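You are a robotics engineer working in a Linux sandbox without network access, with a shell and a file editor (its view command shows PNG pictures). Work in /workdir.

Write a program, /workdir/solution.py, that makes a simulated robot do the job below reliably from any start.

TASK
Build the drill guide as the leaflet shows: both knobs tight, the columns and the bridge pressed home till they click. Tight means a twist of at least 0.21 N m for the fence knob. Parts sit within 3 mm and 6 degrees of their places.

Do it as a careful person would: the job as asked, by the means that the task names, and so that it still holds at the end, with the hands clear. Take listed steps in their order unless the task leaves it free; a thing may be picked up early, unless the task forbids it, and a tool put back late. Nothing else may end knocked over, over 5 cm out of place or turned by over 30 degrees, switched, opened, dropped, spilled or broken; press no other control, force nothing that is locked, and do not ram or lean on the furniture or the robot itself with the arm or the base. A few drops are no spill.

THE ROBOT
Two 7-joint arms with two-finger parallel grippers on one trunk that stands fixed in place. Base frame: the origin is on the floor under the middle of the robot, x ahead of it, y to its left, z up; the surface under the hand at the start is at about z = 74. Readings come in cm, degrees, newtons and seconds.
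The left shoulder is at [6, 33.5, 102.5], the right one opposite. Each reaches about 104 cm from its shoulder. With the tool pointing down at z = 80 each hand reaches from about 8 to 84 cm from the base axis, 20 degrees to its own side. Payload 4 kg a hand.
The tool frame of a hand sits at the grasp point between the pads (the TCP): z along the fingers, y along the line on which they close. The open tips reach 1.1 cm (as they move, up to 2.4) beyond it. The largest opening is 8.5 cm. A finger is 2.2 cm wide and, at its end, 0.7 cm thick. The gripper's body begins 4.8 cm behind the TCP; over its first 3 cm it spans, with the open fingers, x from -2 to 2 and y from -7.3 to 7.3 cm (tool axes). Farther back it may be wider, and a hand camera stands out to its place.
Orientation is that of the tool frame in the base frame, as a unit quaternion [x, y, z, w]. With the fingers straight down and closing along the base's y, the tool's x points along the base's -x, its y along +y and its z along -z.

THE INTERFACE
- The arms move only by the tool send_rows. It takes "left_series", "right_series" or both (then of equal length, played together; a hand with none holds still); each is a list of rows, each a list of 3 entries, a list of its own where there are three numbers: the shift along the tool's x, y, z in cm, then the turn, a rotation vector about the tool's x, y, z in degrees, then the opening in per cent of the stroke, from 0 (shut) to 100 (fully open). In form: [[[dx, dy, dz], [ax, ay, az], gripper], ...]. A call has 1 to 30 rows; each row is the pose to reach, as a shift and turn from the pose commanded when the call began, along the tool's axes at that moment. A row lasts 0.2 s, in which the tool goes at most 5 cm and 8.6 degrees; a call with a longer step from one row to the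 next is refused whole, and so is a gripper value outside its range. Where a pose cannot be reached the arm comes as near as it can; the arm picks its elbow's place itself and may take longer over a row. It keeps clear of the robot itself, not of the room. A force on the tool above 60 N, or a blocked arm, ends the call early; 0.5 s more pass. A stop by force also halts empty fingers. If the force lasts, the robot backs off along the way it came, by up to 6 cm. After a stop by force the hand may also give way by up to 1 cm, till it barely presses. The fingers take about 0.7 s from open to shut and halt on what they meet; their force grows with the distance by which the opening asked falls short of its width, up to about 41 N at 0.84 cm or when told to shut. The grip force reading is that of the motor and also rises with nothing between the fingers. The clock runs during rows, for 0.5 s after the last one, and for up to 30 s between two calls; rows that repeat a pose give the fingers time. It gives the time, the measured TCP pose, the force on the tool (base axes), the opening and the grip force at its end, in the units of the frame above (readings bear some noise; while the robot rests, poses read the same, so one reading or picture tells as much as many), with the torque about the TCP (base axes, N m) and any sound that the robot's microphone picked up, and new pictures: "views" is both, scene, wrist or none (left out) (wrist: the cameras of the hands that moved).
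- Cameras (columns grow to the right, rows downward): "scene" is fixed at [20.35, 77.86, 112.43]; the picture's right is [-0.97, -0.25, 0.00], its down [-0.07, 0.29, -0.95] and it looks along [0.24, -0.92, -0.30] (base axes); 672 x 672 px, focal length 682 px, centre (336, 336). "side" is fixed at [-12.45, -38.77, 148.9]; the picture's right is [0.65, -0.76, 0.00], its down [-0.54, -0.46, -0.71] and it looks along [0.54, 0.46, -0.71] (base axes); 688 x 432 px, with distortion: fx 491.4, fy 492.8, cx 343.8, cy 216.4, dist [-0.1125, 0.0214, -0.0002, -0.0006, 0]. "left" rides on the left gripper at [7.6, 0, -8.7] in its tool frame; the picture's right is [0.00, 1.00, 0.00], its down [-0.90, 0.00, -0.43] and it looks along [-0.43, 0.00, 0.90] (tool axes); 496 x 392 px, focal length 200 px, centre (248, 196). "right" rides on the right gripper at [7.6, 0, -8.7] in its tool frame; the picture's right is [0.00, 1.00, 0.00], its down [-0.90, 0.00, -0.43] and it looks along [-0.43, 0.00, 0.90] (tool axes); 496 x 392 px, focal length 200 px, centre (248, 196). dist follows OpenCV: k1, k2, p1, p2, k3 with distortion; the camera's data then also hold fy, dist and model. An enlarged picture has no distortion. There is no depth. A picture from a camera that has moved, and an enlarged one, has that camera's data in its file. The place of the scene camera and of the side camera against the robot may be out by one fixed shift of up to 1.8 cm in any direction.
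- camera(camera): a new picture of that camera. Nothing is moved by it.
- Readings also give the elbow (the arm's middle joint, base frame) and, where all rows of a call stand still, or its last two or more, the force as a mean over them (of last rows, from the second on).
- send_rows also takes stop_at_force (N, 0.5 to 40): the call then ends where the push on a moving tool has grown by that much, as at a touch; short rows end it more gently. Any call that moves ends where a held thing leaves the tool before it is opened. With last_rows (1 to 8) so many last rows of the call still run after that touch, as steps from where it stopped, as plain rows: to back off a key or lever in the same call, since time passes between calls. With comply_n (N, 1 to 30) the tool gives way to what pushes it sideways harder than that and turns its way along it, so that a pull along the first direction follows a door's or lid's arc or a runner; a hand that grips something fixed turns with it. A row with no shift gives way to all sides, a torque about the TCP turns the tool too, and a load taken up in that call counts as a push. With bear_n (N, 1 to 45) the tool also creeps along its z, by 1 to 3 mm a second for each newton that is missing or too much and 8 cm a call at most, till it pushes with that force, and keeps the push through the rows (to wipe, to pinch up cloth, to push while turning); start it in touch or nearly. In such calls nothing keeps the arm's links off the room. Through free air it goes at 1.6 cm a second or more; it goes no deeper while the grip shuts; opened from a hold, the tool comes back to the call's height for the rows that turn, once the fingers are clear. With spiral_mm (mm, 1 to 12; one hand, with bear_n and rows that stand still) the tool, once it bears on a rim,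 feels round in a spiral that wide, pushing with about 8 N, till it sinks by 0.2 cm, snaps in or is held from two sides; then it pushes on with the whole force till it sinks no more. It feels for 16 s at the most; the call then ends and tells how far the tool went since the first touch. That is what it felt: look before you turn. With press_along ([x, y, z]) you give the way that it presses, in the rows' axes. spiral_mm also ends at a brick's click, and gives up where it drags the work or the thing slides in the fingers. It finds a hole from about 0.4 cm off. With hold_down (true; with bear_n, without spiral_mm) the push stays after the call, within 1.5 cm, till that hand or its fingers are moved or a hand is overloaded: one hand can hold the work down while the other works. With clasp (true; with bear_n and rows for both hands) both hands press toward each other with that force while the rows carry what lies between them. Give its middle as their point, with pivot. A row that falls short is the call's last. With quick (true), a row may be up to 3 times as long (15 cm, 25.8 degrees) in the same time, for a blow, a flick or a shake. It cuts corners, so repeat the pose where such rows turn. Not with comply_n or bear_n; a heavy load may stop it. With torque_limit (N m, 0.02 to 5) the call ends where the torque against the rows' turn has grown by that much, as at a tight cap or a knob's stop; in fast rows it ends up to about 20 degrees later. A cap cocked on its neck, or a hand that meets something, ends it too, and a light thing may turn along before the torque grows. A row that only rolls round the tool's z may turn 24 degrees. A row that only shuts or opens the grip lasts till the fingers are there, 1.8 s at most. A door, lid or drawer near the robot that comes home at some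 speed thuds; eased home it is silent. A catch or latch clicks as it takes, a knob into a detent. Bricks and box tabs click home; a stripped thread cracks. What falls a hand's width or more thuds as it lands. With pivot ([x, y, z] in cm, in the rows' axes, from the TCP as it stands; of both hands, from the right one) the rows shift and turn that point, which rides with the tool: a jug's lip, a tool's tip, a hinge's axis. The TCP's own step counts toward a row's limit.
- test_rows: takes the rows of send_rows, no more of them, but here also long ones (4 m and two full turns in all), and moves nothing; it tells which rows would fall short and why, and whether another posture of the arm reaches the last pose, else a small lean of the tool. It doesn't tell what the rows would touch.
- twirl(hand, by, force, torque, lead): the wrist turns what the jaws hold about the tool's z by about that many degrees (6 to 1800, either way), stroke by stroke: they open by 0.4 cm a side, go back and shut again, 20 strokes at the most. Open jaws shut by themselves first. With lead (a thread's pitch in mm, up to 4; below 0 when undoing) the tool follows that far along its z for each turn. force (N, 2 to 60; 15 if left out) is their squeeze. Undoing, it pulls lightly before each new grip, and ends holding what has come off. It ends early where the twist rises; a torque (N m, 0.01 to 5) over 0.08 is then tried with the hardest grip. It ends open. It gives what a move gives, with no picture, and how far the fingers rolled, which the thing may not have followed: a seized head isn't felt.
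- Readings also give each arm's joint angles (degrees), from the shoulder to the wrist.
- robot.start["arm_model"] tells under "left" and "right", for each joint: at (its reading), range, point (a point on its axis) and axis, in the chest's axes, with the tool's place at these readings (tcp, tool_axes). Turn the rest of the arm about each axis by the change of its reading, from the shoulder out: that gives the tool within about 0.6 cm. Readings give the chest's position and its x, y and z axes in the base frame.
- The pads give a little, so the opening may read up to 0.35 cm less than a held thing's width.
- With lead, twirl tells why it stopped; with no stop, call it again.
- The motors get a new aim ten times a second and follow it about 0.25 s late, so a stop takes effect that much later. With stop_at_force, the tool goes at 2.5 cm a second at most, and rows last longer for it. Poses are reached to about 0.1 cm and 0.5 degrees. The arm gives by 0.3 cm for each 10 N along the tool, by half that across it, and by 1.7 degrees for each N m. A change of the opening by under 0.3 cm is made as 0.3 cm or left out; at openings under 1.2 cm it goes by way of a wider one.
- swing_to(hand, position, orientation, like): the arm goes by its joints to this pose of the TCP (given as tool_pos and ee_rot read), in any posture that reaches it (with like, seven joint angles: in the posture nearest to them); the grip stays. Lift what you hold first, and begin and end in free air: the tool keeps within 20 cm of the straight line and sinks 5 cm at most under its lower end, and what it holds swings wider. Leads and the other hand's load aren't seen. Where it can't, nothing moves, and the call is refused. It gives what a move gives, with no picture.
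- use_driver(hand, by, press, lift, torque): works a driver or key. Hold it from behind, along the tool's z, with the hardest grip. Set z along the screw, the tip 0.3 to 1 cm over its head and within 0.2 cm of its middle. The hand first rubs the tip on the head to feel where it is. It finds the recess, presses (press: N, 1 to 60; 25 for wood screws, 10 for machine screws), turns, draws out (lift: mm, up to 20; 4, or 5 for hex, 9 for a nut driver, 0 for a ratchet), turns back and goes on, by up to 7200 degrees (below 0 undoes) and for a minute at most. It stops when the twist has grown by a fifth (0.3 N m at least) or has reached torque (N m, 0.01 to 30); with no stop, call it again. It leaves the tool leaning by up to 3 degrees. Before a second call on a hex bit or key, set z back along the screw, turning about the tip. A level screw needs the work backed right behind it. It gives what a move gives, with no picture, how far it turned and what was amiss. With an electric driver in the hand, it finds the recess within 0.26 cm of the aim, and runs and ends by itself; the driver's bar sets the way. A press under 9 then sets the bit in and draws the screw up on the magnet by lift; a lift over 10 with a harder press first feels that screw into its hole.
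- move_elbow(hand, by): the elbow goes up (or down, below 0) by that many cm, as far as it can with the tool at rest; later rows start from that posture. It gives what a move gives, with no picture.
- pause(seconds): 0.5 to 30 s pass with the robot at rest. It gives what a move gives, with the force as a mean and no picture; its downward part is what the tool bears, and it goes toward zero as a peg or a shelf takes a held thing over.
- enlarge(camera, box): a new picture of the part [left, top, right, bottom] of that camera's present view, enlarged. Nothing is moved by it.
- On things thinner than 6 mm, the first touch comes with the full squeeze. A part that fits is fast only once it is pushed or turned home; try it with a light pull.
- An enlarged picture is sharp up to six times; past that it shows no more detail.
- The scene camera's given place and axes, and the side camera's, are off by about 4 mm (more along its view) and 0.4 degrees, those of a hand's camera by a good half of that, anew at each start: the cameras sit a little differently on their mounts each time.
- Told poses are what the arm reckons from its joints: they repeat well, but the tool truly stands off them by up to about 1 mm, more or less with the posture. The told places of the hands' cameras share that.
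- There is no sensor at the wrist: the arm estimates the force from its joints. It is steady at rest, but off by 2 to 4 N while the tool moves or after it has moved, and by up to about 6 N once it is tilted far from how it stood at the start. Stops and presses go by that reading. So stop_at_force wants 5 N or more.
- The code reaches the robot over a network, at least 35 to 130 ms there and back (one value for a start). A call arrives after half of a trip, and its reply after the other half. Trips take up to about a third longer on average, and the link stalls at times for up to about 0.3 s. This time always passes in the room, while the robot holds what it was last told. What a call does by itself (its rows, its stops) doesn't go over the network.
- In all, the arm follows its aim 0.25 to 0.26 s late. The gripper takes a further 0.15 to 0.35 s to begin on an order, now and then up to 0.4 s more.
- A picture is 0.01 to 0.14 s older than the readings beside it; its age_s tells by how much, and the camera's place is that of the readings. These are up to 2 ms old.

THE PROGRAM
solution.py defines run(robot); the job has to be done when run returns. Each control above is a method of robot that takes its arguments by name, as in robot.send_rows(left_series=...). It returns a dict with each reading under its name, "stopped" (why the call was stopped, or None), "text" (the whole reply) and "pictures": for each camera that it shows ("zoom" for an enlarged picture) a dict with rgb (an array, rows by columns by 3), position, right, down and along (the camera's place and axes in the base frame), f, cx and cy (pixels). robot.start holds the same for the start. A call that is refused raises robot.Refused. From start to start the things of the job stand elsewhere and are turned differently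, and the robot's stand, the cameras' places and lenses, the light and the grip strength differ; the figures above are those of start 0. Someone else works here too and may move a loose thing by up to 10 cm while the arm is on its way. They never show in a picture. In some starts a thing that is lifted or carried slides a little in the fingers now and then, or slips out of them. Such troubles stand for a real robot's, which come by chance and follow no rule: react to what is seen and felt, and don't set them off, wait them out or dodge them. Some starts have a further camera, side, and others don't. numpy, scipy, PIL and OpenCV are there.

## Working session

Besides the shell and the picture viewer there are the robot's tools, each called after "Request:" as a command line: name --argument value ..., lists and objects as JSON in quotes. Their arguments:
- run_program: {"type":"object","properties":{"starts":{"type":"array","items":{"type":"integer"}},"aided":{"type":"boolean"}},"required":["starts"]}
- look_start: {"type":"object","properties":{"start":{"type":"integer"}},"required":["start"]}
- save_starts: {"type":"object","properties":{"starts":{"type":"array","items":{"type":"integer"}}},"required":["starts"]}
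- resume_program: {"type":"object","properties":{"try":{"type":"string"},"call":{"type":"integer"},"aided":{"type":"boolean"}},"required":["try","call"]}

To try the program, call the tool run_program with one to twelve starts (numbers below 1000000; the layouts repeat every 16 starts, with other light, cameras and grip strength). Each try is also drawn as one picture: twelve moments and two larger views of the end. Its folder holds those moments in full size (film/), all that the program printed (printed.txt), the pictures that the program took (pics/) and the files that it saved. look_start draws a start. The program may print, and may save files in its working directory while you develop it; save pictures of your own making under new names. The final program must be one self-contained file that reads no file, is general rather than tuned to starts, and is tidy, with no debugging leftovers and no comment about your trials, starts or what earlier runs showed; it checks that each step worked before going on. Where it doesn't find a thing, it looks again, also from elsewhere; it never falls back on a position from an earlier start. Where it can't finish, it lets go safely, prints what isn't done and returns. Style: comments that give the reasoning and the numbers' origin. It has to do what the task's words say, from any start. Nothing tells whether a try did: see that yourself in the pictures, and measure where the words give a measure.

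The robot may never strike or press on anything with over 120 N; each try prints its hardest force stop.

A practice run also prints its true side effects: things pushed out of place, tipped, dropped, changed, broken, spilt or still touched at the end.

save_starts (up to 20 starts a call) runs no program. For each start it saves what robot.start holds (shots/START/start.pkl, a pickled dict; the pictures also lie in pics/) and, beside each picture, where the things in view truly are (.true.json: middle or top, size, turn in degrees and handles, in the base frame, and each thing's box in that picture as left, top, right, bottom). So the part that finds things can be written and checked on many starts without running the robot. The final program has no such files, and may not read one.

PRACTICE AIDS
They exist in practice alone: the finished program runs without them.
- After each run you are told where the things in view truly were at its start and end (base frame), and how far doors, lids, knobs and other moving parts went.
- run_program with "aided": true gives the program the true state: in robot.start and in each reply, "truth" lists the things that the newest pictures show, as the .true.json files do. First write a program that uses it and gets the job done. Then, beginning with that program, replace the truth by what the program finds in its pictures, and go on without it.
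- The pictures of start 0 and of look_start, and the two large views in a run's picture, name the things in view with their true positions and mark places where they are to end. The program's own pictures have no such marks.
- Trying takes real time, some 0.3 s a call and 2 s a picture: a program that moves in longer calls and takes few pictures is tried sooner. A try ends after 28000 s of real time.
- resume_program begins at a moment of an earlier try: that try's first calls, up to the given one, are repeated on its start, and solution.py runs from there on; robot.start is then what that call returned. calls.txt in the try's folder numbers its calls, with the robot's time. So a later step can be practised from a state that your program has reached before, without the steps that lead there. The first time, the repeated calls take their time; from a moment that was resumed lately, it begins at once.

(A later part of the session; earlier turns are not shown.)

```bash
cd /workdir/dev; cat e_arm.py g_knob.py
```

```text
# ---------------------------------------------------------------------------
# The arms
# ---------------------------------------------------------------------------

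DOWN = np.diag([-1.0, 1.0, -1.0])  # the tool pointing down and closing along y
# The hand camera in the tool's frame, as the robot's description gives it (columns: right, down, along).
CAMERA = pose([7.6, 0, -8.7], np.array([[0, 1, 0], [-0.902, 0, -0.4314], [-0.4314, 0, 0.902]]).T)
FOCAL, PICTURE = 200.0, np.array([496, 392])
STROKE = 8.5
UPPER_ARM, FOREARM, WRIST = 42.1, 31.45, 30.95  # from the joints' points in robot.start["arm_model"]


def tip_of(width):
    """How far the finger tips reach past the TCP: 2.4 nearly shut and 1.1 open, as they swing on links."""
    return 2.4 - 5.7 * (1 - np.sqrt(1 - ((width / 2 - 0.6) / 5.7) ** 2))


def finger_boxes(width, gap):
    """The fingers in the tool's frame, as pictures show them, swept from a width to `gap` more on each side."""
    tip, inner, outer = tip_of(width), width / 2, width / 2 + gap
    spans = [(1.1, inner, outer + 0.75, tip - 3.75, tip),  # pad: half thickness, from and to in y, from and to in z
             (0.8, inner, outer + 1.35, tip - 3.9, tip - 0.65),  # its back
             (1.4, inner + 0.1, outer + 1.3, tip - 6.2, tip - 3.8),  # its joint
             (1.8, inner + 0.1, outer + 1.2, -7, tip - 6.1),  # inner link
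             (0.85, outer, outer + 3.3, tip - 6.2, tip - 4.3),  # knuckle
             (0.6, outer, min(outer + 4.8, 7.3), -9, tip - 6)]  # outer link
    return [box(-half, half, s * y0, s * y1, z0, z1) for half, y0, y1, z0, z1 in spans for s in (-1, 1)]


# Behind the fingers: palm, hinges, plug, camera and its bracket, a second module, the wrist.
HAND_BODY = [box(-1.25, 1.25, -4.3, 4.3, -10.3, -4.8), box(-2, 2, -3, 3, -8.7, -6.8),
             box(-5.4, -2.9, -1.4, 1.4, -12, -8.3), box(6.4, 9.9, -1.3, 1.3, -11.6, -8.3),
             box(3.7, 7, -1, 1, -12.5, -10.2), box(3, 7, -4.6, 4.6, -16.2, -13.7),
             disc(7.7, -22, -10.1), disc(9.5, -36, -22)]


def lattice(prisms, step):
    """Points on the prisms' surfaces, with their corners."""
    points = []
    for s in prisms:
        half = s.core + s.radius
        spans = [(s.centre[k] - half[k], s.centre[k] + half[k]) for k in (0, 1)] + [(s.z0, s.z1)]
        axes = [np.linspace(a, b, int(np.ceil((b - a) / (step * (2 if s.radius else 1)))) + 1) for a, b in spans]
        p = np.array(list(itertools.product(*axes)))
        p = p[((p == p.min(0)) | (p == p.max(0))).any(1)]
        if s.radius:
            p[:, :2] *= np.minimum(1, s.radius / np.maximum(norm(p[:, :2]), 0.1))[:, None]
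        points.append(p)
    return np.vstack(points)


BODY_POINTS = lattice(HAND_BODY, 1.3)


@functools.lru_cache(None)
def finger_points(width, gap):
    boxes = finger_boxes(width, gap)
    return np.vstack([lattice([b], 0.6 if k < 4 else 1.0) for k, b in enumerate(boxes)])


@functools.lru_cache(None)
def gripper(width):
    """What of the gripper stands in its camera's view."""
    return Shape(finger_boxes(width, 0) + HAND_BODY[:2])


class Trouble(Exception):
    """A step did not go as planned; the text says what was seen or felt."""


@contextlib.contextmanager
def reported():
    """For a step whose failure is no reason to stop."""
    try:
        yield
    except Trouble as trouble:
        print(f"  {trouble}")


def aimed(lean, spin):
    """The tool's rotation when it is spun about its axis and then leant (a level rotation vector)."""
    return rot(lean) @ rot_z(spin) @ DOWN


def lean_and_spin(R):
    leant = rot_between(-UP, R[:, 2])
    return rotvec(leant), yaw_of(leant.T @ R @ DOWN)


def leg(a, b, winding=0, step=3.5, turn=8.0):
    """Poses after a up to b, a row apart, with `winding` extra turns about the tool's axis."""
    (lean_a, spin_a), (lean_b, spin_b) = lean_and_spin(a[:3, :3]), lean_and_spin(b[:3, :3])
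    spin = wrap(spin_b - spin_a) + 360 * winding
    shift = b[:3, 3] - a[:3, 3]
    count = int(max(norm(shift) / step, np.hypot(spin, norm(lean_b - lean_a)) / turn)) + 1
    while True:
        part = np.arange(count + 1)[:, None] / count
        turns = aimed(lean_a + part * (lean_b - lean_a), spin_a + part[:, 0] * spin)
        if norm(rotvec(np.swapaxes(turns[:-1], 1, 2) @ turns[1:])).max() <= turn:
            return list(pose(a[:3, 3] + part * shift, turns)[1:])
        count += 1


class Rig:
    """The robot and its latest readings."""

    def __init__(self, robot):
        self.robot, self.reading = robot, dict(robot.start)
        self.clicks = 0

    def call(self, name, **arguments):
        try:
            reply = getattr(self.robot, name)(**arguments)
        except self.robot.Refused as reason:
            raise Trouble(f"the robot refused a move ({reason})") from reason
        self.reading.update(reply)
        self.clicks += sum(line.count("snap") + line.count("click")
                           for line in reply["text"].splitlines() if line.startswith("heard"))
        return reply


class Hand:
    """One arm with its gripper and camera."""

    def __init__(self, rig, name):
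        self.rig, self.name, self.side = rig, name, 1 if name == "left" else -1
        model = rig.reading["arm_model"][name]
        self.shoulder = np.add(rig.reading["chest position"], np.array(model["point"][1]) @ rig.reading["chest axes"])
        self.aim = self.pose()  # the pose last commanded, from which the next rows count
        self.opening = STROKE
        self.lens = Lens()
        self.rest = pose([45, 50 * self.side, 102], aimed([0, 0, 0], 110 * self.side))  # clear of the board
        self.held = None  # a Part, with its pose in the tool's frame
        self.held_width, self.source = 0.0, None  # the opening on it, and the pose from which it was taken
        self.balks = 0  # how many of its latest moves in a row fell short
        self.mishaps = []  # poses in which it has failed at the step in hand

    def read(self, what):
        return np.array(self.rig.reading[f"{self.name}_{what}"], float)

    def pose(self):
        return pose(self.read("tool_pos"), Rotation.from_quat(self.read("ee_rot")).as_matrix())

    def width(self):
        return float(self.read("gripper_width"))

    # -- what the arm can reach

    def elbow_circle(self, tools):
        """The wrist, and the centre and two radii (up, outward) of the circle on which the elbow lies."""
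        wrist = tools[..., :3, 3] - WRIST * tools[..., :3, 2]
        reach, way = norm(wrist - self.shoulder)[..., None], unit(wrist - self.shoulder)
        along = (UPPER_ARM ** 2 - FOREARM ** 2 + reach ** 2) / (2 * reach)
        radius = np.sqrt(np.maximum(UPPER_ARM ** 2 - along ** 2, 1e-3))
        return (wrist, self.shoulder + along * way,
                radius * unit(UP - way * way[..., 2:]), radius * unit(np.cross(UP, way)) * self.side)

    def swivel(self):
        """How far the elbow now stands outward from its highest place."""
        _, centre, up, out = self.elbow_circle(self.pose())
        arm = self.read("elbow") - centre
        return np.degrees(np.arctan2(arm @ out, arm @ up))

    def joints(self, tools, swivel):
        """Joints 4 to 7 (elbow and wrist), the ones that come to their ends over a table."""
        wrist, centre, up, out = self.elbow_circle(tools)
        elbow = centre + up * np.cos(np.radians(swivel)) + out * np.sin(np.radians(swivel))
        upper, fore, z = unit(elbow - self.shoulder), unit(wrist - elbow), tools[..., :3, 2]
        hinge, knuckle = unit(np.cross(upper, fore)), unit(np.cross(fore, z))
        return (angle_about(upper, fore, hinge), angle_about(hinge, knuckle, fore) * self.side,
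                angle_about(fore, z, knuckle), angle_about(knuckle, -tools[..., :3, 1], z) * self.side)

    def leeway(self, tools):
        """Degrees to spare at the tightest joint. The arm picks its own elbow, so two places are tried."""
        wrist, centre, up, _ = self.elbow_circle(tools)
        # The shoulder is singular where the upper arm stands upright, so that has to lean forward.
        forward = (unit(centre + up - self.shoulder) * unit((wrist - self.shoulder) * [1, 1, 0])).sum(-1)
        # The wrist also has to stay in front of the trunk.
        spare = 2 * np.minimum(np.degrees(np.arcsin(forward)) - 4, wrist[..., 0] - self.shoulder[0] - 3)
        for swivel in (5, 30):
            j4, j5, j6, j7 = self.joints(tools, swivel)
            # The ends are 145, 175, 117 and 175; a stretched elbow or wrist is singular. By swinging
            # its elbow the arm gains some 45 degrees of roll, so the last joint never quite rules a pose out.
            spare = np.minimum.reduce([spare, 140 - j4, j4 - 18, 160 - abs(j5), 113 - j6, j6 - 20, (190 - abs(j7)) / 4])
        return spare

    def distrust(self, tools):
        """A cost for poses within 12 cm and some 50 degrees of one that has failed: the next try goes another way."""
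        return sum(2 * ramp(norm(norm(tools[..., :3, :3] - T[:3, :3])), 1.2, 0.2) * (norm(tools[..., 3] - T[:, 3]) < 12)
                   for T in self.mishaps)

    def turning_leg(self, a, b):
        """A leg from a to b that winds the way which keeps the last joint off its ends."""
        def roll(path):
            j7 = self.joints(np.array([self.pose(), a] + path), 15)[3]
            return abs(np.unwrap(np.append(self.read("joint angles")[6], j7), period=360)[-1])
        return min((leg(a, b, winding) for winding in (0, -1, 1)), key=roll)

    # -- moving

    def play(self, poses, openings=None, **options):
        """Sends poses as rows. Tells whether they all ran."""
        openings = [self.opening] * len(poses) if openings is None else openings
        for first in range(0, len(poses), 30):
            steps = inv(self.aim) @ np.array(poses[first:first + 30])
            rows = [[T[:3, 3].tolist(), rotvec(T[:3, :3]).tolist(), float(np.clip(100 * w / STROKE, 0, 100))]
                    for T, w in zip(steps, openings[first:])]
            reply = self.rig.call("send_rows", **{f"{self.name}_series": rows}, **options)
            self.aim, self.opening = poses[first + len(rows) - 1], openings[first + len(rows) - 1]
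            self.balks = self.balks + 1 if "out of reach" in reply["text"] else 0
            cut = bool(reply["stopped"] or self.balks)
            if cut or "bear_n" in options:
                self.aim = self.pose()
            if cut:
                return False
        return True

    def fly(self, poses, openings=None):
        """Plays poses through free air and makes sure that the tool got there."""
        arrived = self.play(poses + poses[-1:], openings and openings + openings[-1:])
        self.check_hold()
        if not arrived:
            self.mishaps.append(poses[-1])
            raise Trouble(f"the {self.name} hand stopped on its way ({self.rig.reading['stopped'] or 'out of reach'})")
        # After a press the robot's own aim differs from ours; in free air the tool's pose shows it.
        if not near(self.pose(), self.aim, 0.25, 1.2):
            self.aim = self.pose()
            self.play(leg(self.aim, poses[-1]) + poses[-1:])

    def is_wound(self):
        """Whether the upper arm has passed through upright: the shoulder is then inside out and near its ends."""
        _, tilt, twist = self.read("joint angles")[:3]
        return tilt < 0 or abs(twist) > 120

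    def swing(self, goal):
        """Takes the arm by its joints to a pose, in its plain posture."""
        self.rig.call("swing_to", hand=self.name, position=goal[:3, 3].tolist(), like=[0, 20, 0, 90, 0, 70, 45],
                      orientation=Rotation.from_matrix(goal[:3, :3]).as_quat().tolist())
        self.aim, self.balks = self.pose(), 0

    def straighten(self):
        """Stands the tool upright as it rises, as far as that goes: this takes the wrist away from its limits."""
        spin = lean_and_spin(self.aim[:3, :3])[1]
        self.play(leg(self.aim, pose(self.aim[:3, 3] + 10 * UP, aimed([0, 0, 0], spin))))

    def go(self, goal):
        self.fly(leg(self.aim, goal))

    def feel(self, goal, step=0.3, force=6.0):
        """Goes slowly toward the goal. Tells whether it got there without a touch.

        The force reading may jump in free air, so a touch counts once it has come twice at the same place.
        """
        stop = np.full(3, np.inf)
        for _ in range(4):
            arrived = self.play(leg(self.aim, goal, step=step, turn=2.0), stop_at_force=force)
            self.check_hold()
            if arrived or norm(self.aim[:3, 3] - stop) < 0.12:
                break
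            stop = self.aim[:3, 3]
        return arrived

    def press(self, force, **options):
        """Pushes along the tool for two seconds."""
        self.play([self.aim] * 10, bear_n=force, **options)

    def has_lost(self):
        return self.held is not None and self.width() < self.held_width - 0.6

    def check_hold(self):
        if self.has_lost():
            raise Trouble(f"the {self.held.kind.name} has left the fingers")

    def jaws(self, opening):
        self.play([self.aim], [opening])

    # -- looking

    def view(self, picture):
        return View(picture, self.lens, [(gripper(round(self.width(), 1)), self.pose())])

    def snap(self, box):
        return self.view(self.rig.call("enlarge", camera=self.name, box=[int(v) for v in box])["pictures"]["zoom"])

    def look(self, points):
        """A picture enlarged on the given points."""
        q = apply(inv(self.pose() @ CAMERA @ self.lens.mount), points)
        pixels = np.clip(PICTURE / 2 + FOCAL * q[:, :2] / np.maximum(q[:, 2:], 1), 0, PICTURE)
        low, high = pixels.min(0), pixels.max(0)
        size = PICTURE * np.clip(((high - low) / PICTURE).max(), 1 / 6, 1)  # no more detail past six times
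        corner = np.clip((low + high - size) / 2, 0, PICTURE - size)
        return self.snap(np.append(corner, corner + size))


def viewpoint(eye, target, spin):
    """The tool's pose that has the camera at `eye` and the target in the part clear of the fingers."""
    R = aimed(rotvec(rot_between(-UP, unit(target - eye))), spin)
    return pose(eye - R @ CAMERA[:3, 3], R)


def around(points, margin):
    """The points, spread by a margin every way."""
    return (np.reshape(points, (-1, 1, 3)) + margin * np.vstack([np.eye(3), -np.eye(3)])).reshape(-1, 3)


# ---------------------------------------------------------------------------
# Screwing a knob down
# ---------------------------------------------------------------------------

KNOB_WIDTH = 2.8
RUN_DOWN = 2080  # degrees: a knob goes 0.6 cm down a 1 mm thread, so it meets the fence after 2160
LONG_STROKE, SHORT_STROKE = 260, 60  # the wrist has some 270 degrees to give


class Spinner:
    """A hand that stands upright over a knob and turns it in strokes of the wrist."""

    def __init__(self, hand, seat):
        # With the tips 0.8 over the fence, the pads cover the knob's head all the way down.
        tools = pose(seat + (0.8 + tip_of(KNOB_WIDTH)) * UP, aimed([0, 0, 0], np.arange(0, 360, 5.0)))
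        self.first = tools[abs(hand.side * hand.joints(tools, 15)[3] + 135).argmin()]  # the wrist wound back
        self.hand, self.angle, self.opening = hand, 0.0, KNOB_WIDTH + 2 * RELEASE_GAP

    def at(self, angle, down=0.0):
        return shifted(self.first @ pose(R=rot_z(angle)), -down * UP)

    def roll(self, end, stride=23.0, down=0.0, **options):
        """Rolls the tool to an angle. Tells whether it got there."""
        angles = np.linspace(self.angle, end, max(int(np.ceil(abs(end - self.angle) / stride)), 1) + 1)[1:]
        arrived = self.hand.play([self.at(angle, down) for angle in angles], **options)
        self.angle = end if arrived else (rotvec(self.first[:3, :3].T @ self.hand.aim[:3, :3])[2] + 40) % 360 - 40
        return arrived

    def shut(self):
        self.hand.jaws(0.0)
        if abs(self.hand.width() - KNOB_WIDTH) > 0.4:
            raise Trouble("the knob is not between the fingers")

    def open(self):
        self.hand.jaws(self.opening)

    def long_stroke(self, angle):
        """Turns a knob that runs free. Tells whether it did so all the way."""
        self.roll(0)
        self.shut()
        # 0.45 cm of give in the arm bears down with some 10 N: the thread takes, and the base stays.
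        self.hand.play([self.at(0, 0.2), self.at(0, 0.4)])
        free = self.roll(angle, down=0.45, torque_limit=0.28)
        self.open()
        self.hand.play([self.at(self.angle)])
        return free

    def twist_at(self, angle):
        """The twist read at an angle. It has a bias of up to 0.15 N m, and each reading errs afresh by 0.07."""
        if not self.roll(angle):
            raise Trouble("the wrist stopped on the knob")
        return self.hand.read("moment")[2]

    def short_stroke(self, start, bias):
        """Turns step by step till the knob stands firm, well over the 0.21 N m that count as tight.

        On the fence the twist grows by 0.1 N m in 10 degrees. A weak grip gives way at about 0.4 N m: the pads
        then climb from the flats of the twelve-sided head onto its corners, which are 0.1 cm farther apart.
        """
        twists, widths = [], [self.hand.width()]
        for angle in start + np.arange(5, SHORT_STROKE + 1, 5):
            twists.append(self.twist_at(angle) - bias)
            widths.append(self.hand.width())
            climbed = widths[-1] - min(widths) > 0.06 and np.sort(twists)[-3:].sum() > 3 * 0.25
            if climbed or twists[-1] > 0.45:
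                return True
        return False

    def finish(self, start):
        """Tightens till two strokes in a row end firm: the twist may also peak where the knob first meets the fence."""
        idle, firm = [], 0
        for _ in range(20):
            self.roll(start + SHORT_STROKE)
            idle += [self.twist_at(start + share * SHORT_STROKE) for share in (0.8, 0.6, 0.4, 0.2, 0)]
            self.shut()
            firm = firm + 1 if self.short_stroke(start, np.mean(idle)) else 0
            self.open()
            if firm == 2:
                return
        raise Trouble("the knob doesn't come tight")


def steadying_pose(bench, hand, busy):
    """A pose with the shut finger tips just over the base's plate, clear of the other hand's `busy` poses."""
    spots = apply(bench.base, [(4.8, 6.5 * hand.side, PLATE + 0.3), (-1.6, 7.5 * hand.side, PLATE + 0.3)])
    leans = [rot_z(hand.side * azimuth) @ [0, lean, 0] for lean in (12, 22, 32) for azimuth in (45, 90, 135)]
    tools, costs = pressing_poses(Space(bench), hand, spots, leans)
    points = np.vstack([finger_points(0.0, 0.0), BODY_POINTS])
    other = Shape(finger_boxes(KNOB_WIDTH, RELEASE_GAP) + HAND_BODY)
    for tool in tools[np.argsort(costs)[:np.isfinite(costs).sum()]]:
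        swept = np.vstack([apply(tool, points) + rise * UP for rise in (0, 6, 12, 18)])
        if all(other.distance(apply(inv(T), swept), False).min() > 2.5 for T in busy):
            return tool
    raise Trouble("the other hand finds no room to hold the base")
```

```bash
cd /workdir/dev; cat f_plan.py; cat b_parts.py
```

```text
# ---------------------------------------------------------------------------
# Planning: how to take a part, where to look from, which way to go
# ---------------------------------------------------------------------------

class Space:
    """The bench as height maps, widened sideways by several margins."""

    def __init__(self, bench, without=()):
        self.grid, self.bench, self.heights = bench.grid, bench, bench.heights(without)
        self.maps = {}

    def lift(self, tools, points, margin):
        """How far each tool pose must rise for the points that ride on it to clear the bench."""
        if margin not in self.maps:
            self.maps[margin] = cv2.dilate(self.heights, disc_kernel(margin / self.grid.step)).ravel()
        lifts = [np.zeros(0)]
        for first in range(0, len(tools), 500):
            at = apply(tools[first:first + 500], points)
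            lifts.append((self.maps[margin][self.grid.cells(at)] - at[..., 2]).max(-1))
        return np.concatenate(lifts)

    def shortfall(self, tools, width, gap, care=1.0):
        """How far each pose lies too low for the gripper. The pictures place things to about 1 mm."""
        return np.maximum(self.lift(tools, finger_points(width, gap), 0.15 * care) + 0.12 * care,
                          self.lift(tools, BODY_POINTS, 0.6 * care) + 0.5 * care)

    def crowding(self, tools, width, gap):
        """A cost for poses that clear their neighbours only narrowly."""
        return (0.6 * (self.lift(tools, finger_points(width, gap), 0.6) > -0.1)
                + 0.6 * (self.lift(tools, BODY_POINTS, 2.0) > -1))

    def room(self, level):
        """For each cell, how far the bare surface at that level reaches round it."""
        bare = (abs(self.heights - level) < 0.05).astype(np.uint8)
        return cv2.distanceTransform(bare, cv2.DIST_L2, 5) * self.grid.step

    def headroom(self, tools, hand):
        """The rise after which a hand and its load may travel: low, since a load may slip, but well clear."""
        points = np.vstack([finger_points(0.0, STROKE / 2), BODY_POINTS])
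        if hand.held:
            points = np.vstack([points, apply(hand.held.T, lattice(hand.held.kind.shape.solids, 1.0))])
        lowest = apply(tools, points)[..., 2].min(-1)
        # The springs, 6 tall, are the tallest of the small things that might stand where they weren't seen.
        return np.maximum(self.lift(tools, points, 2.0) + 1.5, self.bench.floor.max() + 7.0 - lowest)


def route(space, hand, goal):
    """Poses to the goal: up as far as needed, across, and down. Also gives the number of those that rise."""
    level = np.array([hand.aim] + hand.turning_leg(hand.aim, goal))
    z = level[:, 2, 3] + np.maximum(space.headroom(level, hand), 0)
    z = ndimage.maximum_filter1d(z, 3)
    level[:, 2, 3] = np.minimum(np.maximum.accumulate(z), np.maximum.accumulate(z[::-1])[::-1])
    poses = leg(hand.aim, level[0]) if level[0, 2, 3] > hand.aim[2, 3] + 0.05 else []
    rising = len(poses)
    for a, b in zip(level, list(level[1:]) + [goal]):
        poses += leg(a, b, step=4.5, turn=8.3) if not near(a, b, 0.01, 0.1) else []
    return poses or [goal], rising


def lookouts(space, hand, target, radius, count, others):
    """Poses from which the hand's camera sees a place from different sides, in a handy order."""
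    nearest = max(17.0, 2.2 * radius)
    # The fingers hide what lies more than 33 degrees inward from the tool's axis.
    inward = max(33 - np.degrees(np.arcsin(radius / nearest)), 8)
    tools, ways = [], []
    for azimuth, lean in itertools.product(range(0, 360, 20), (4, 18)):
        way = rot_z(azimuth) @ rot([0, inward + lean, 0]) @ UP
        R = rot_z(azimuth) @ rot([0, lean, 0]) @ rot_z(180) @ DOWN
        farther = pose(target + np.outer(nearest + np.arange(0, 18, 2), way) - R @ CAMERA[:3, 3], R)
        tools += list(farther[space.headroom(farther, hand) <= 0][:1])
        ways += [way] * (len(tools) - len(ways))
    tools, ways = np.reshape(tools, (-1, 4, 4)), np.array(ways)
    eyes, chosen = (tools @ CAMERA)[:, :3, 3], []
    marks = around(target + 0.3 * UP, 0.3 * radius)[[0, 1, 2, 3, 4]]
    hidden = [np.any([shape.hides(apply(inv(T), marks), apply(inv(T), eye), 0.2, 0.5) for shape, T in others], 0).mean()
              if others else 0 for eye in eyes]
    cost = 0.04 * norm(eyes - target) + 3 * np.array(hidden) + ways[:, 2] + hand.distrust(tools)
    cost[hand.leeway(tools) < 3] = np.inf
    roll, now = hand.joints(tools, 15)[3], hand.read("joint angles")[6]
    while len(chosen) < count and np.isfinite(cost).any():
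        best = (cost + abs(roll - now) / 250).argmin()
        chosen.append(tools[best])
        apart, now = norm(ways - ways[best]), roll[best]
        cost = np.where(apart > 0.25, cost + 3 * ramp(apart, 1.0, 0.2), np.inf)
    return chosen


class Grasps:
    """All the ways to hold a kind of part: the tool's pose in the part's frame, the width, and a cost."""

    def __init__(self, kind, shift):
        """shift: the share of a step by which the table's angles are moved, to make further tables."""
        self.kind, rows = kind, []
        depths, sides = (0.05, 0.22, 0.38, 0.6, 0.9, 1.4, 2.0), (0, -0.45, 0.45, -0.8, 0.8, -1.1, 1.1)
        ways = itertools.product(enumerate(kind.grips), np.arange(-172.5, 181, 7.5) + 7.5 * shift[0], depths, sides)
        for style, ((rank, (centre, width, band, azimuths)), slant, depth, side) in enumerate(ways):
            # The line along which a pad meets the part, and the length of it that lies well on the pad.
            R, tip = rot([0, slant, 0]) @ DOWN, tip_of(width)
            held = np.array([side, 0, tip - depth])
            x, _, z = (held + np.outer(np.linspace(-0.5, 0.5, 21) * band, R[2])).T
            contact = band * np.mean((abs(x) < 1.05) & (z < tip - 0.1) & (z > tip - 3.6))
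            if contact > 0.44:
                cost = 1.5 * (1 - min(contact, 2.5) / min(band, 2.5)) + 0.8 * abs(side) + 0.5 * rank
                turns = rot_z(np.array(azimuths) - 90.0 + 15 * shift[1] * (azimuths is ANY_WAY)) @ R
                rows += [(tool, width, cost, style) for tool in pose(centre - turns @ held, turns)]
        self.tools, self.widths, self.costs, self.styles = (np.array(column) for column in zip(*rows))
        self.checked = {}

    def fits(self, index):
        """Whether the gripper clears the part itself, also as it comes and goes."""
        if index not in self.checked:
            points = np.vstack([finger_points(self.widths[index] + 0.3, 0.75), BODY_POINTS])
            points = apply(self.tools[index], np.vstack([points - back * UP for back in (0, 1, 2.5)]))
            points = points[norm(points - self.kind.shape.centre) < self.kind.shape.reach + 0.2]
            self.checked[index] = not len(points) or self.kind.shape.distance(points, False).min() > 0.08
        return self.checked[index]


grasps_of = functools.lru_cache(None)(Grasps)

# A hand takes a part by a grasp, its pads opened `gap` on each side, and lets it go `drop` above a goal.
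Plan = collections.namedtuple("Plan", "cost hand grasp width gap goal drop", defaults=(None, 0.0))
NO_WAY = Plan(np.inf, None, None, 0, 0)
RELEASE_GAP = 0.4
SQUEEZES = (0.8, 1.0, 0.0), (0.35, 1.0, 0.7), (0.3, 0.5, 2.0), (0.25, 0.0, 3.5)  # gap, share of the margins, cost


def awkwardness(hand, tools):
    """A cost for leaning and for joints near their ends, at a pose and above it; endless out of reach."""
    lean = 180 - tilt_of(tools)
    spare = np.minimum(hand.leeway(tools), hand.leeway(shifted(tools, 12 * UP)))
    cost = lean / 60 + (lean / 45) ** 2 + ramp(spare, 10, 0) + 2 * ramp(-hand.side * tools[..., 1, 3], 10, 30)
    return np.where((spare > 0) & (lean < 78), cost + hand.distrust(tools), np.inf)


def ways_to_take(space, kind, T, hands, shift=(0, 0)):
    """Yields the grasps by which a hand can take the part where it lies, roughly best first.

    hands: (hand, extra cost). Clearance is slow to check, so it is checked in batches as they are wanted.
    """
    grasps = grasps_of(kind, shift)
    tools = T @ grasps.tools
    index = np.flatnonzero((tilt_of(tools) > 117) & (abs(tools[:, 2, 1]) < 0.45))  # downward, the pads near level
    costs = np.array([grasps.costs[index] + awkwardness(hand, tools[index]) + extra for hand, extra in hands])
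    order = np.argsort(costs, axis=None)[:np.isfinite(costs).sum()]
    given = set()
    for first in range(0, len(order), 240):
        which, place = np.unravel_index(order[first:first + 240], costs.shape)
        left, plans = np.ones(len(place), bool), []
        for (gap, care, extra), width in itertools.product(SQUEEZES, np.unique(grasps.widths)):
            fit = np.flatnonzero(left & (grasps.widths[index[place]] == width))
            for back in (0, 3):
                fit = fit[space.shortfall(tools[index[place[fit]]] @ pose(-back * UP), width, gap, care) <= 0]
            left[fit] = False
            total = costs[which[fit], place[fit]] + extra + space.crowding(tools[index[place[fit]]], width, gap)
            plans += [(cost, h, i, gap) for cost, h, i in zip(total, which[fit], index[place[fit]])]
        for cost, h, i, gap in sorted(plans):
            # Round a round part, grasps that differ only in their way to close serve a goal alike.
            key = h, grasps.styles[i] if kind.round else i
            if key not in given and grasps.fits(i):
                given.add(key)
                yield Plan(cost, hands[h][0], grasps.tools[i], grasps.widths[i], gap)


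def way_to_bring(space, takes, goals, may_drop):
    """The best of the takes together with the best of the goals that its grasp allows, or None."""
    best = None
    for plan in takes:
        bound = np.inf if best is None else best.cost
        if plan.cost > bound + 0.5:
            break
        tools = goals @ plan.grasp
        costs = plan.cost + awkwardness(plan.hand, tools)
        index = np.argsort(costs)[:min(48, (costs < bound).sum())]
        drop = np.zeros(len(index))
        for back in (0, 3):
            drop = np.maximum(drop, space.shortfall(tools[index] @ pose(-back * UP), plan.width, RELEASE_GAP))
            index, drop = index[drop <= may_drop], drop[drop <= may_drop]
        crowding = space.crowding(shifted(tools[index], np.outer(drop, UP)), plan.width, RELEASE_GAP)
        costs = costs[index] + crowding + 0.15 * np.sqrt(drop)
        if len(index) and costs.min() < bound:
            best = plan._replace(cost=costs.min(), goal=goals[index[costs.argmin()]], drop=drop[costs.argmin()])
    return best


def variants(kind, T):
    """The poses that are as good as T: a round part may be spun, a reversible one turned over."""
    poses = T @ pose(R=rot_z(np.arange(0, 360, 15.0))) if kind.round else T[None]
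    return np.vstack([poses, poses @ pose(kind.height * UP, rot([180, 0, 0]))]) if kind.reversible else poses


def free_spots(space, radius, count):
    """The most open places on the board."""
    board, points, spots = space.bench.floor.max(), space.grid.points(), []
    room = space.room(board)
    while len(spots) < count and room.max() > radius:
        spots.append(points.reshape(-1, 3)[room.argmax()])
        room[norm(points - spots[-1]) < 5] = 0
    return np.reshape(spots, (-1, 3)) + board * UP


def plan_for(bench, part, goal, may_drop, hands):
    """The best plan to bring a part to its goal, and whether it gets there.

    One grasp can turn a part by some 100 degrees at the most, and a cramped place may allow only a poor
    one. Then the plan is to lay it down in the open, in the way that makes the next grasp easy.
    """
    kind, space = part.kind, Space(bench, [part])
    goals, skin = variants(kind, goal), kind.shape.skin()[0]
    takes = ways_to_take(space, kind, part.T, hands)
    if next(ways_to_take(space, kind, part.T, hands), NO_WAY).cost > 4:  # cramped: every degree counts
        finer = itertools.product((0, 1 / 3, 2 / 3), (0, 0.25, 0.5, 0.75))
        takes = iter(sorted((plan for shift in finer for plan in ways_to_take(space, kind, part.T, hands, shift)),
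                            key=lambda plan: plan.cost))

    def again():
        nonlocal takes
        takes, copy = itertools.tee(takes)
        return copy

    direct = way_to_bring(space, again(), goals, may_drop)
    if direct and direct.cost < 6.5:
        return direct, True
    choices = [(direct.cost + 2, direct, True)] if direct else []
    for rest in kind.rests[:3]:
        if tilt_of(rest) > tilt_of(part.T) + 25 or 0 < tilt_of(rest) < 70:
            continue
        lying = pose(-rest @ kind.middle * [1, 1, 0] - (skin @ rest[2]).min() * UP, rest)
        for spot in free_spots(space, 2.5, 3):
            poses = pose(spot, rot_z(np.arange(0, 360, 15.0))) @ lying
            poses = poses[space.lift(poses, skin[::4], 0.6) < 0.05]
            if kind.round and abs(rest[2, 2]) < 0.5:
                poses = np.reshape([variants(kind, T) for T in poses], (-1, 4, 4))
            plan = way_to_bring(space, again(), poses, 0.15)
            if plan:
                then = way_to_bring(space, ways_to_take(space, kind, plan.goal, hands), goals, may_drop)
                choices.append((plan.cost + (then.cost if then else 20 + tilt_of(rest) / 10), plan, False))
    return min(choices, key=lambda c: c[0])[1:] if choices else (None, False)


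def pressing_poses(space, hand, spots, leans):
    """Poses with the shut finger tips on one of the spots, the tool leant by one of the leans, and their costs."""
    turns = np.array([aimed(lean, spin) for lean in leans for spin in range(0, 360, 20)])
    tips = tip_of(0) * turns[:, :, 2] * [1, 1, 0]
    tips[:, 2] = (turns[:, 2] @ finger_points(0.0, 0.0).T).min(1)
    tools = np.vstack([pose(spot - tips, turns) for spot in spots])
    costs = awkwardness(hand, tools) + space.crowding(shifted(tools, 0.3 * UP), 0.0, 0.0)
    return tools, np.where(space.shortfall(tools, 0.0, 0.0) > 0, np.inf, costs)


def plan_drag(bench, part, hands):
    """How to draw a part that can't be gripped into the open with a finger tip: the hand, its pose, the shift."""
    space, points = Space(bench, [part]), spread(apply(part.T, part.kind.shape.skin()[0]), 300)
    top = np.append(part.middle[:2], points[norm((points - part.middle)[:, :2]) < 1.3, 2].max())
    room = np.maximum(space.room(bench.floor.max()), space.room(bench.table)).ravel()
    shifts = (np.arange(1.5, 9.1, 0.5)[:, None, None] * rot_z(np.arange(0, 360, 15.0))[:, :, 0]).reshape(-1, 3)
    paths = points + (np.linspace(0, 1, 7)[:, None, None] * shifts)[:, :, None]
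    # What it lies against counts as a snag from the outset; on the way there may be no more of them.
    snags = (space.heights.ravel()[space.grid.cells(paths)] > paths[..., 2] + 0.3).mean(-1)
    merits = np.minimum(room[space.grid.cells(paths[-1])], 2.0).min(-1) - 0.08 * norm(shifts)
    merits -= 30 * (snags.max(0) - snags[0])
    leans = [0 * UP] + [rot_z(azimuth) @ [0, lean, 0] for lean in (15, 30, 45) for azimuth in range(0, 360, 30)]
    starts = [(hand, *pressing_poses(space, hand, [top + 0.2 * UP], leans)) for hand in hands]
    choices = []
    while len(choices) < 20 * len(hands) and merits.max() > -3:
        shift = shifts[merits.argmax()]
        merits[norm(shifts - shift) < 1.1] = -np.inf
        then = next(ways_to_take(space, part.kind, shifted(part.T, shift), [(hand, 0) for hand in hands]), NO_WAY)
        for hand, tools, costs in starts:
            clear = [space.shortfall(shifted(tools, share * shift), 0.0, 0.0) <= 0 for share in (1 / 3, 2 / 3, 1)]
            costs = np.where(np.all(clear, 0), costs + awkwardness(hand, shifted(tools, shift)), np.inf)
            cost = costs.min() + min(then.cost, 8) + 0.02 * len(choices) + 0.15 * norm(shift)
            choices.append((cost, hand, tools[costs.argmin()], shift))
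    if not any(np.isfinite(choice[0]) for choice in choices):
        raise Trouble(f"the {part.kind.name} lies where the fingers can't get at it")
    return min(choices, key=lambda c: c[0])[1:]


# ---------------------------------------------------------------------------
# The kit. Sizes were measured in enlarged pictures of the parts. Each part's
# origin is under its axis, and its frame is turned as it sits in the guide:
# x from the fence toward the lettering, y along the line of the columns.
# ---------------------------------------------------------------------------

class Kind:
    """A kind of part.

    grips: (centre, width, height of the band that the pads can bear on, ways to close).
    rests: turns about x and y in which it can lie. Round parts are also sought leaning.
    twins: (turn, rise) after which it has nearly the same outline.
    """

    def __init__(self, name, colour, shape, grips=(), rests=((0, 0),), reversible=False, count=1, twins=()):
        self.name, self.colour, self.shape, self.grips, self.count = name, colour, shape, grips, count
        self.rests = [rot([a, b, 0]) for a, b in rests]
        self.round, self.reversible = shape.round, reversible
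        self.least_upward = 0.5 if colour in ("white", "steel") else -0.3  # metal mirrors the board in its sides
        self.twins = np.array([np.eye(4)] + [pose([0, 0, rise], rot(turn)) for turn, rise in twins])
        points, _, painted = shape.skin()
        self.middle = points[painted].mean(0) * ([0, 0, 1] if self.round else 1)
        self.height = max(s.z1 for s in shape.solids)
        self.radius = norm(points - self.middle).max()


ANY_WAY, ACROSS, HALF_TURN = range(0, 360, 15), (0, 180), ((0, 0, 180), 0)
BOTH_ENDS, ONE_END = ((0, 0), (0, 90), (0, 180)), ((0, 0), (0, 90))
COLUMN_AT = [np.array([1.5, y, 0.0]) for y in (-5.5, 5.5)]  # in the base's frame, as are the next two
STUD_AT = [np.array([-4.3, y, 0.0]) for y in (-3.5, 3.5)]
BUSH_AT = np.array([1.5, 0.0, 0.0])
PLATE, BOSS, STUD = 1.2, 3.8, 3.75  # heights of the base's plate, bosses and studs
LUG_AT = np.array([-2.8, 2.5, 0.0])  # in the carriage's frame

BASE = Kind("base", "teal", Shape(
    [box(-6, 6, -8.5, 8.5, 0, PLATE, 1.4)] + [disc(3.2, PLATE, BOSS, *at[:2]) for at in COLUMN_AT]
    + [disc(0.6, PLATE, STUD, *at[:2], paint=False) for at in STUD_AT],
    [disc(2.1, 0, PLATE, *BUSH_AT[:2])] + [disc(1.45, PLATE, BOSS, *at[:2], chamfer=0.12) for at in COLUMN_AT],
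    step=0.35), twins=[HALF_TURN])
FENCE = Kind("fence", "white", Shape(
    [box(-1.8, 1.8, -6.5, 6.5, 1.0, 2.2), box(-1.8, -1.35, -6.5, 6.5, 0, 1.0, paint=False)],
    [disc(0.77, 1.0, 2.2, 0.5, y) for y in (-3.5, 3.5)], step=0.3),
    [((0, y, 1.6), 3.6, 1.2, ACROSS) for y in (0, -1.5, 1.5)],
    ((0, 0), (0, 18), (0, 180), (0, -90), (0, 74)), twins=[HALF_TURN])
BUSH = Kind("bush", "brass", Shape(
    [disc(2.65, 1.1, 2.2), disc(2.0, 0, 1.1)], [disc(0.8, 0, 2.2, chamfer=0.08)]),
    [((0, 0, 1.65), 2.6, 1.1, ANY_WAY)], BOTH_ENDS + ((0, 73.5),))
KNOB = Kind("knob", "black", Shape(
    [disc(2.8, 0.9, 2.1), disc(1.4, 0, 0.9)], [disc(0.66, 0, 2.1)]),
    [((0, 0, 1.5), 2.8, 1.2, ANY_WAY)], BOTH_ENDS, count=2)
COLUMN = Kind("column", "steel", Shape([disc(1.4, 0, 16.6, chamfer=0.18)], step=0.2),
              [((0, 0, z), 1.4, 4.0, ANY_WAY) for z in (14.4, 11.5, 8.3)],
              ONE_END, reversible=True, count=2)
SEAT = Kind("spring seat", "black", Shape([disc(2.75, 0, 1.0)], [disc(1.5, 0, 1.0, chamfer=0.08)]),
            [((0, 0, 0.5), 2.75, 1.0, ANY_WAY)], ONE_END, reversible=True, count=2)
SPRING = Kind("spring", "coil", Shape([disc(2.05, 0, 6.0)], [disc(1.65, 0, 6.0)]),
              [((0, 0, z), 2.05, 3.0, ANY_WAY) for z in (4.5, 3.0)], ONE_END, reversible=True, count=2)
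CARRIAGE = Kind("carriage", "teal", Shape(
    [disc(2.4, 0, 1.1, paint=False), disc(3.6, 1.1, 5.2, paint=False), disc(4.2, 5.2, 8.2),
     box(-0.9, 0.9, -5.5, 5.5, 5.2, 8.2), disc(3.0, 5.2, 8.2, 0, -5.5), disc(3.0, 5.2, 8.2, 0, 5.5),
     bar((0, 0), LUG_AT[:2], 2.0, 7.0, 8.2), disc(2.05, 8.2, 8.47, paint=False), disc(1.05, 8.47, 10.8, paint=False)],
    [disc(1.5, 5.2, 8.2, 0, y) for y in (-5.5, 5.5)] + [disc(0.88, 7.0, 8.2, *LUG_AT[:2])], step=0.3),
    [((0, 0, 6.9), 4.2, 2.6, (20, 28, 200, 208)), ((0, 0, 3.4), 3.6, 3.0, ANY_WAY)],
    ((0, 0), (0, 80), (0, -75), (0, -100), (0, 150), (0, -150)), twins=[HALF_TURN])
RING = Kind("stop ring", "red", Shape([disc(2.55, 0, 1.2)], [disc(1.5, 0, 1.2, chamfer=0.06)]),
            [((0, 0, 0.6), 2.55, 1.2, ANY_WAY)], ONE_END, reversible=True)
STOP = Kind("depth stop", "brass", Shape([disc(1.8, 4.5, 6.0), disc(0.8, 0, 4.5, paint=False)], step=0.2),
            [((0, 0, 5.25), 1.8, 1.5, ANY_WAY)], ((0, 0), (0, 84), (0, 180)))
BRIDGE = Kind("bridge", "black", Shape(
    [disc(2.7, 0, 1.6, 0, y) for y in (-5.5, 5.5)] + [bar((0, s * 5.5), (3.4, s * 3.4), 1.8, 0, 1.6) for s in (-1, 1)]
    + [bar((3.4, -3.4), (3.4, 3.4), 1.8, 0, 1.6)], [disc(1.45, 0, 1.0, 0, y) for y in (-5.5, 5.5)], step=0.3),
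    [((3.4, 0, 0.8), 1.8, 1.6, ACROSS)], ((0, 0), (0, 180)), twins=[((180, 0, 0), 1.6)])
# Large parts are sought first, so that they can't be taken for small ones; look-alikes go together.
FAMILIES = [COLUMN], [CARRIAGE], [BRIDGE], [FENCE], [SPRING], [RING], [STOP, BUSH], [KNOB, SEAT]

# The parts board: origin on its top, under the place that it leaves for the base.
BOARD_THICK = 1.2
BOARD = Shape([box(-20, 13, -29, 29, -BOARD_THICK, 0)], step=0.6)
COLUMN_RACK = [np.array([9.0, y, 0.0]) for y in (18.5, 25.0)]
FIXTURES = Shape(
    [box(-17.2, -13.6, 10.7, 14.3, 0, 1.5, 0.3), box(-15.8, -12.2, -27.3, -23.7, 0, 4.5, 0.3),
     box(-15.5, -13.3, -5, 5, 0, 1.2)]
    + [box(x - 1.6, x + 1.6, y - 1.6, y + 1.6, 0, 3.0, 0.3) for x, y, _ in COLUMN_RACK]
    + [disc(1.3, 0, 2.0, 1, y) for y in (18.5, 25.0)]
    + [disc(d, 0, top, 7.4, y) for y in (-25.5, -14.5) for d, top in ((2.2, 5.6), (1.2, 6.8))], step=0.3)

# What else stands on the bench, with heights from the table's top.
TUB = Shape([box(-15, 15, -11.5, 11.5, 0, 8.5, 2.0)], [box(-14.75, 14.75, -11.25, 11.25, 0.3, 8.5, 1.75)], step=0.6)
TUB_WITH_LIP = Shape(TUB.solids + [box(-15.45, 15.45, -11.95, 11.95, 8.2, 8.5, 2.45)], TUB.bores, step=0.6)
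TUB_HEAP = Shape([box(-12, 12, -7, 7, 0, 11, 3.0), box(-11, 11, -5, 5, 0, 14.5, 3.0)])
PILE_STEPS = ((0.5, 4.2), (3.0, 7.5))  # (inset, height): the folded shirts, and what lies on them
LEAFLET_HEIGHT, LEAFLET_SLOPE = 26.0, 1.2
```

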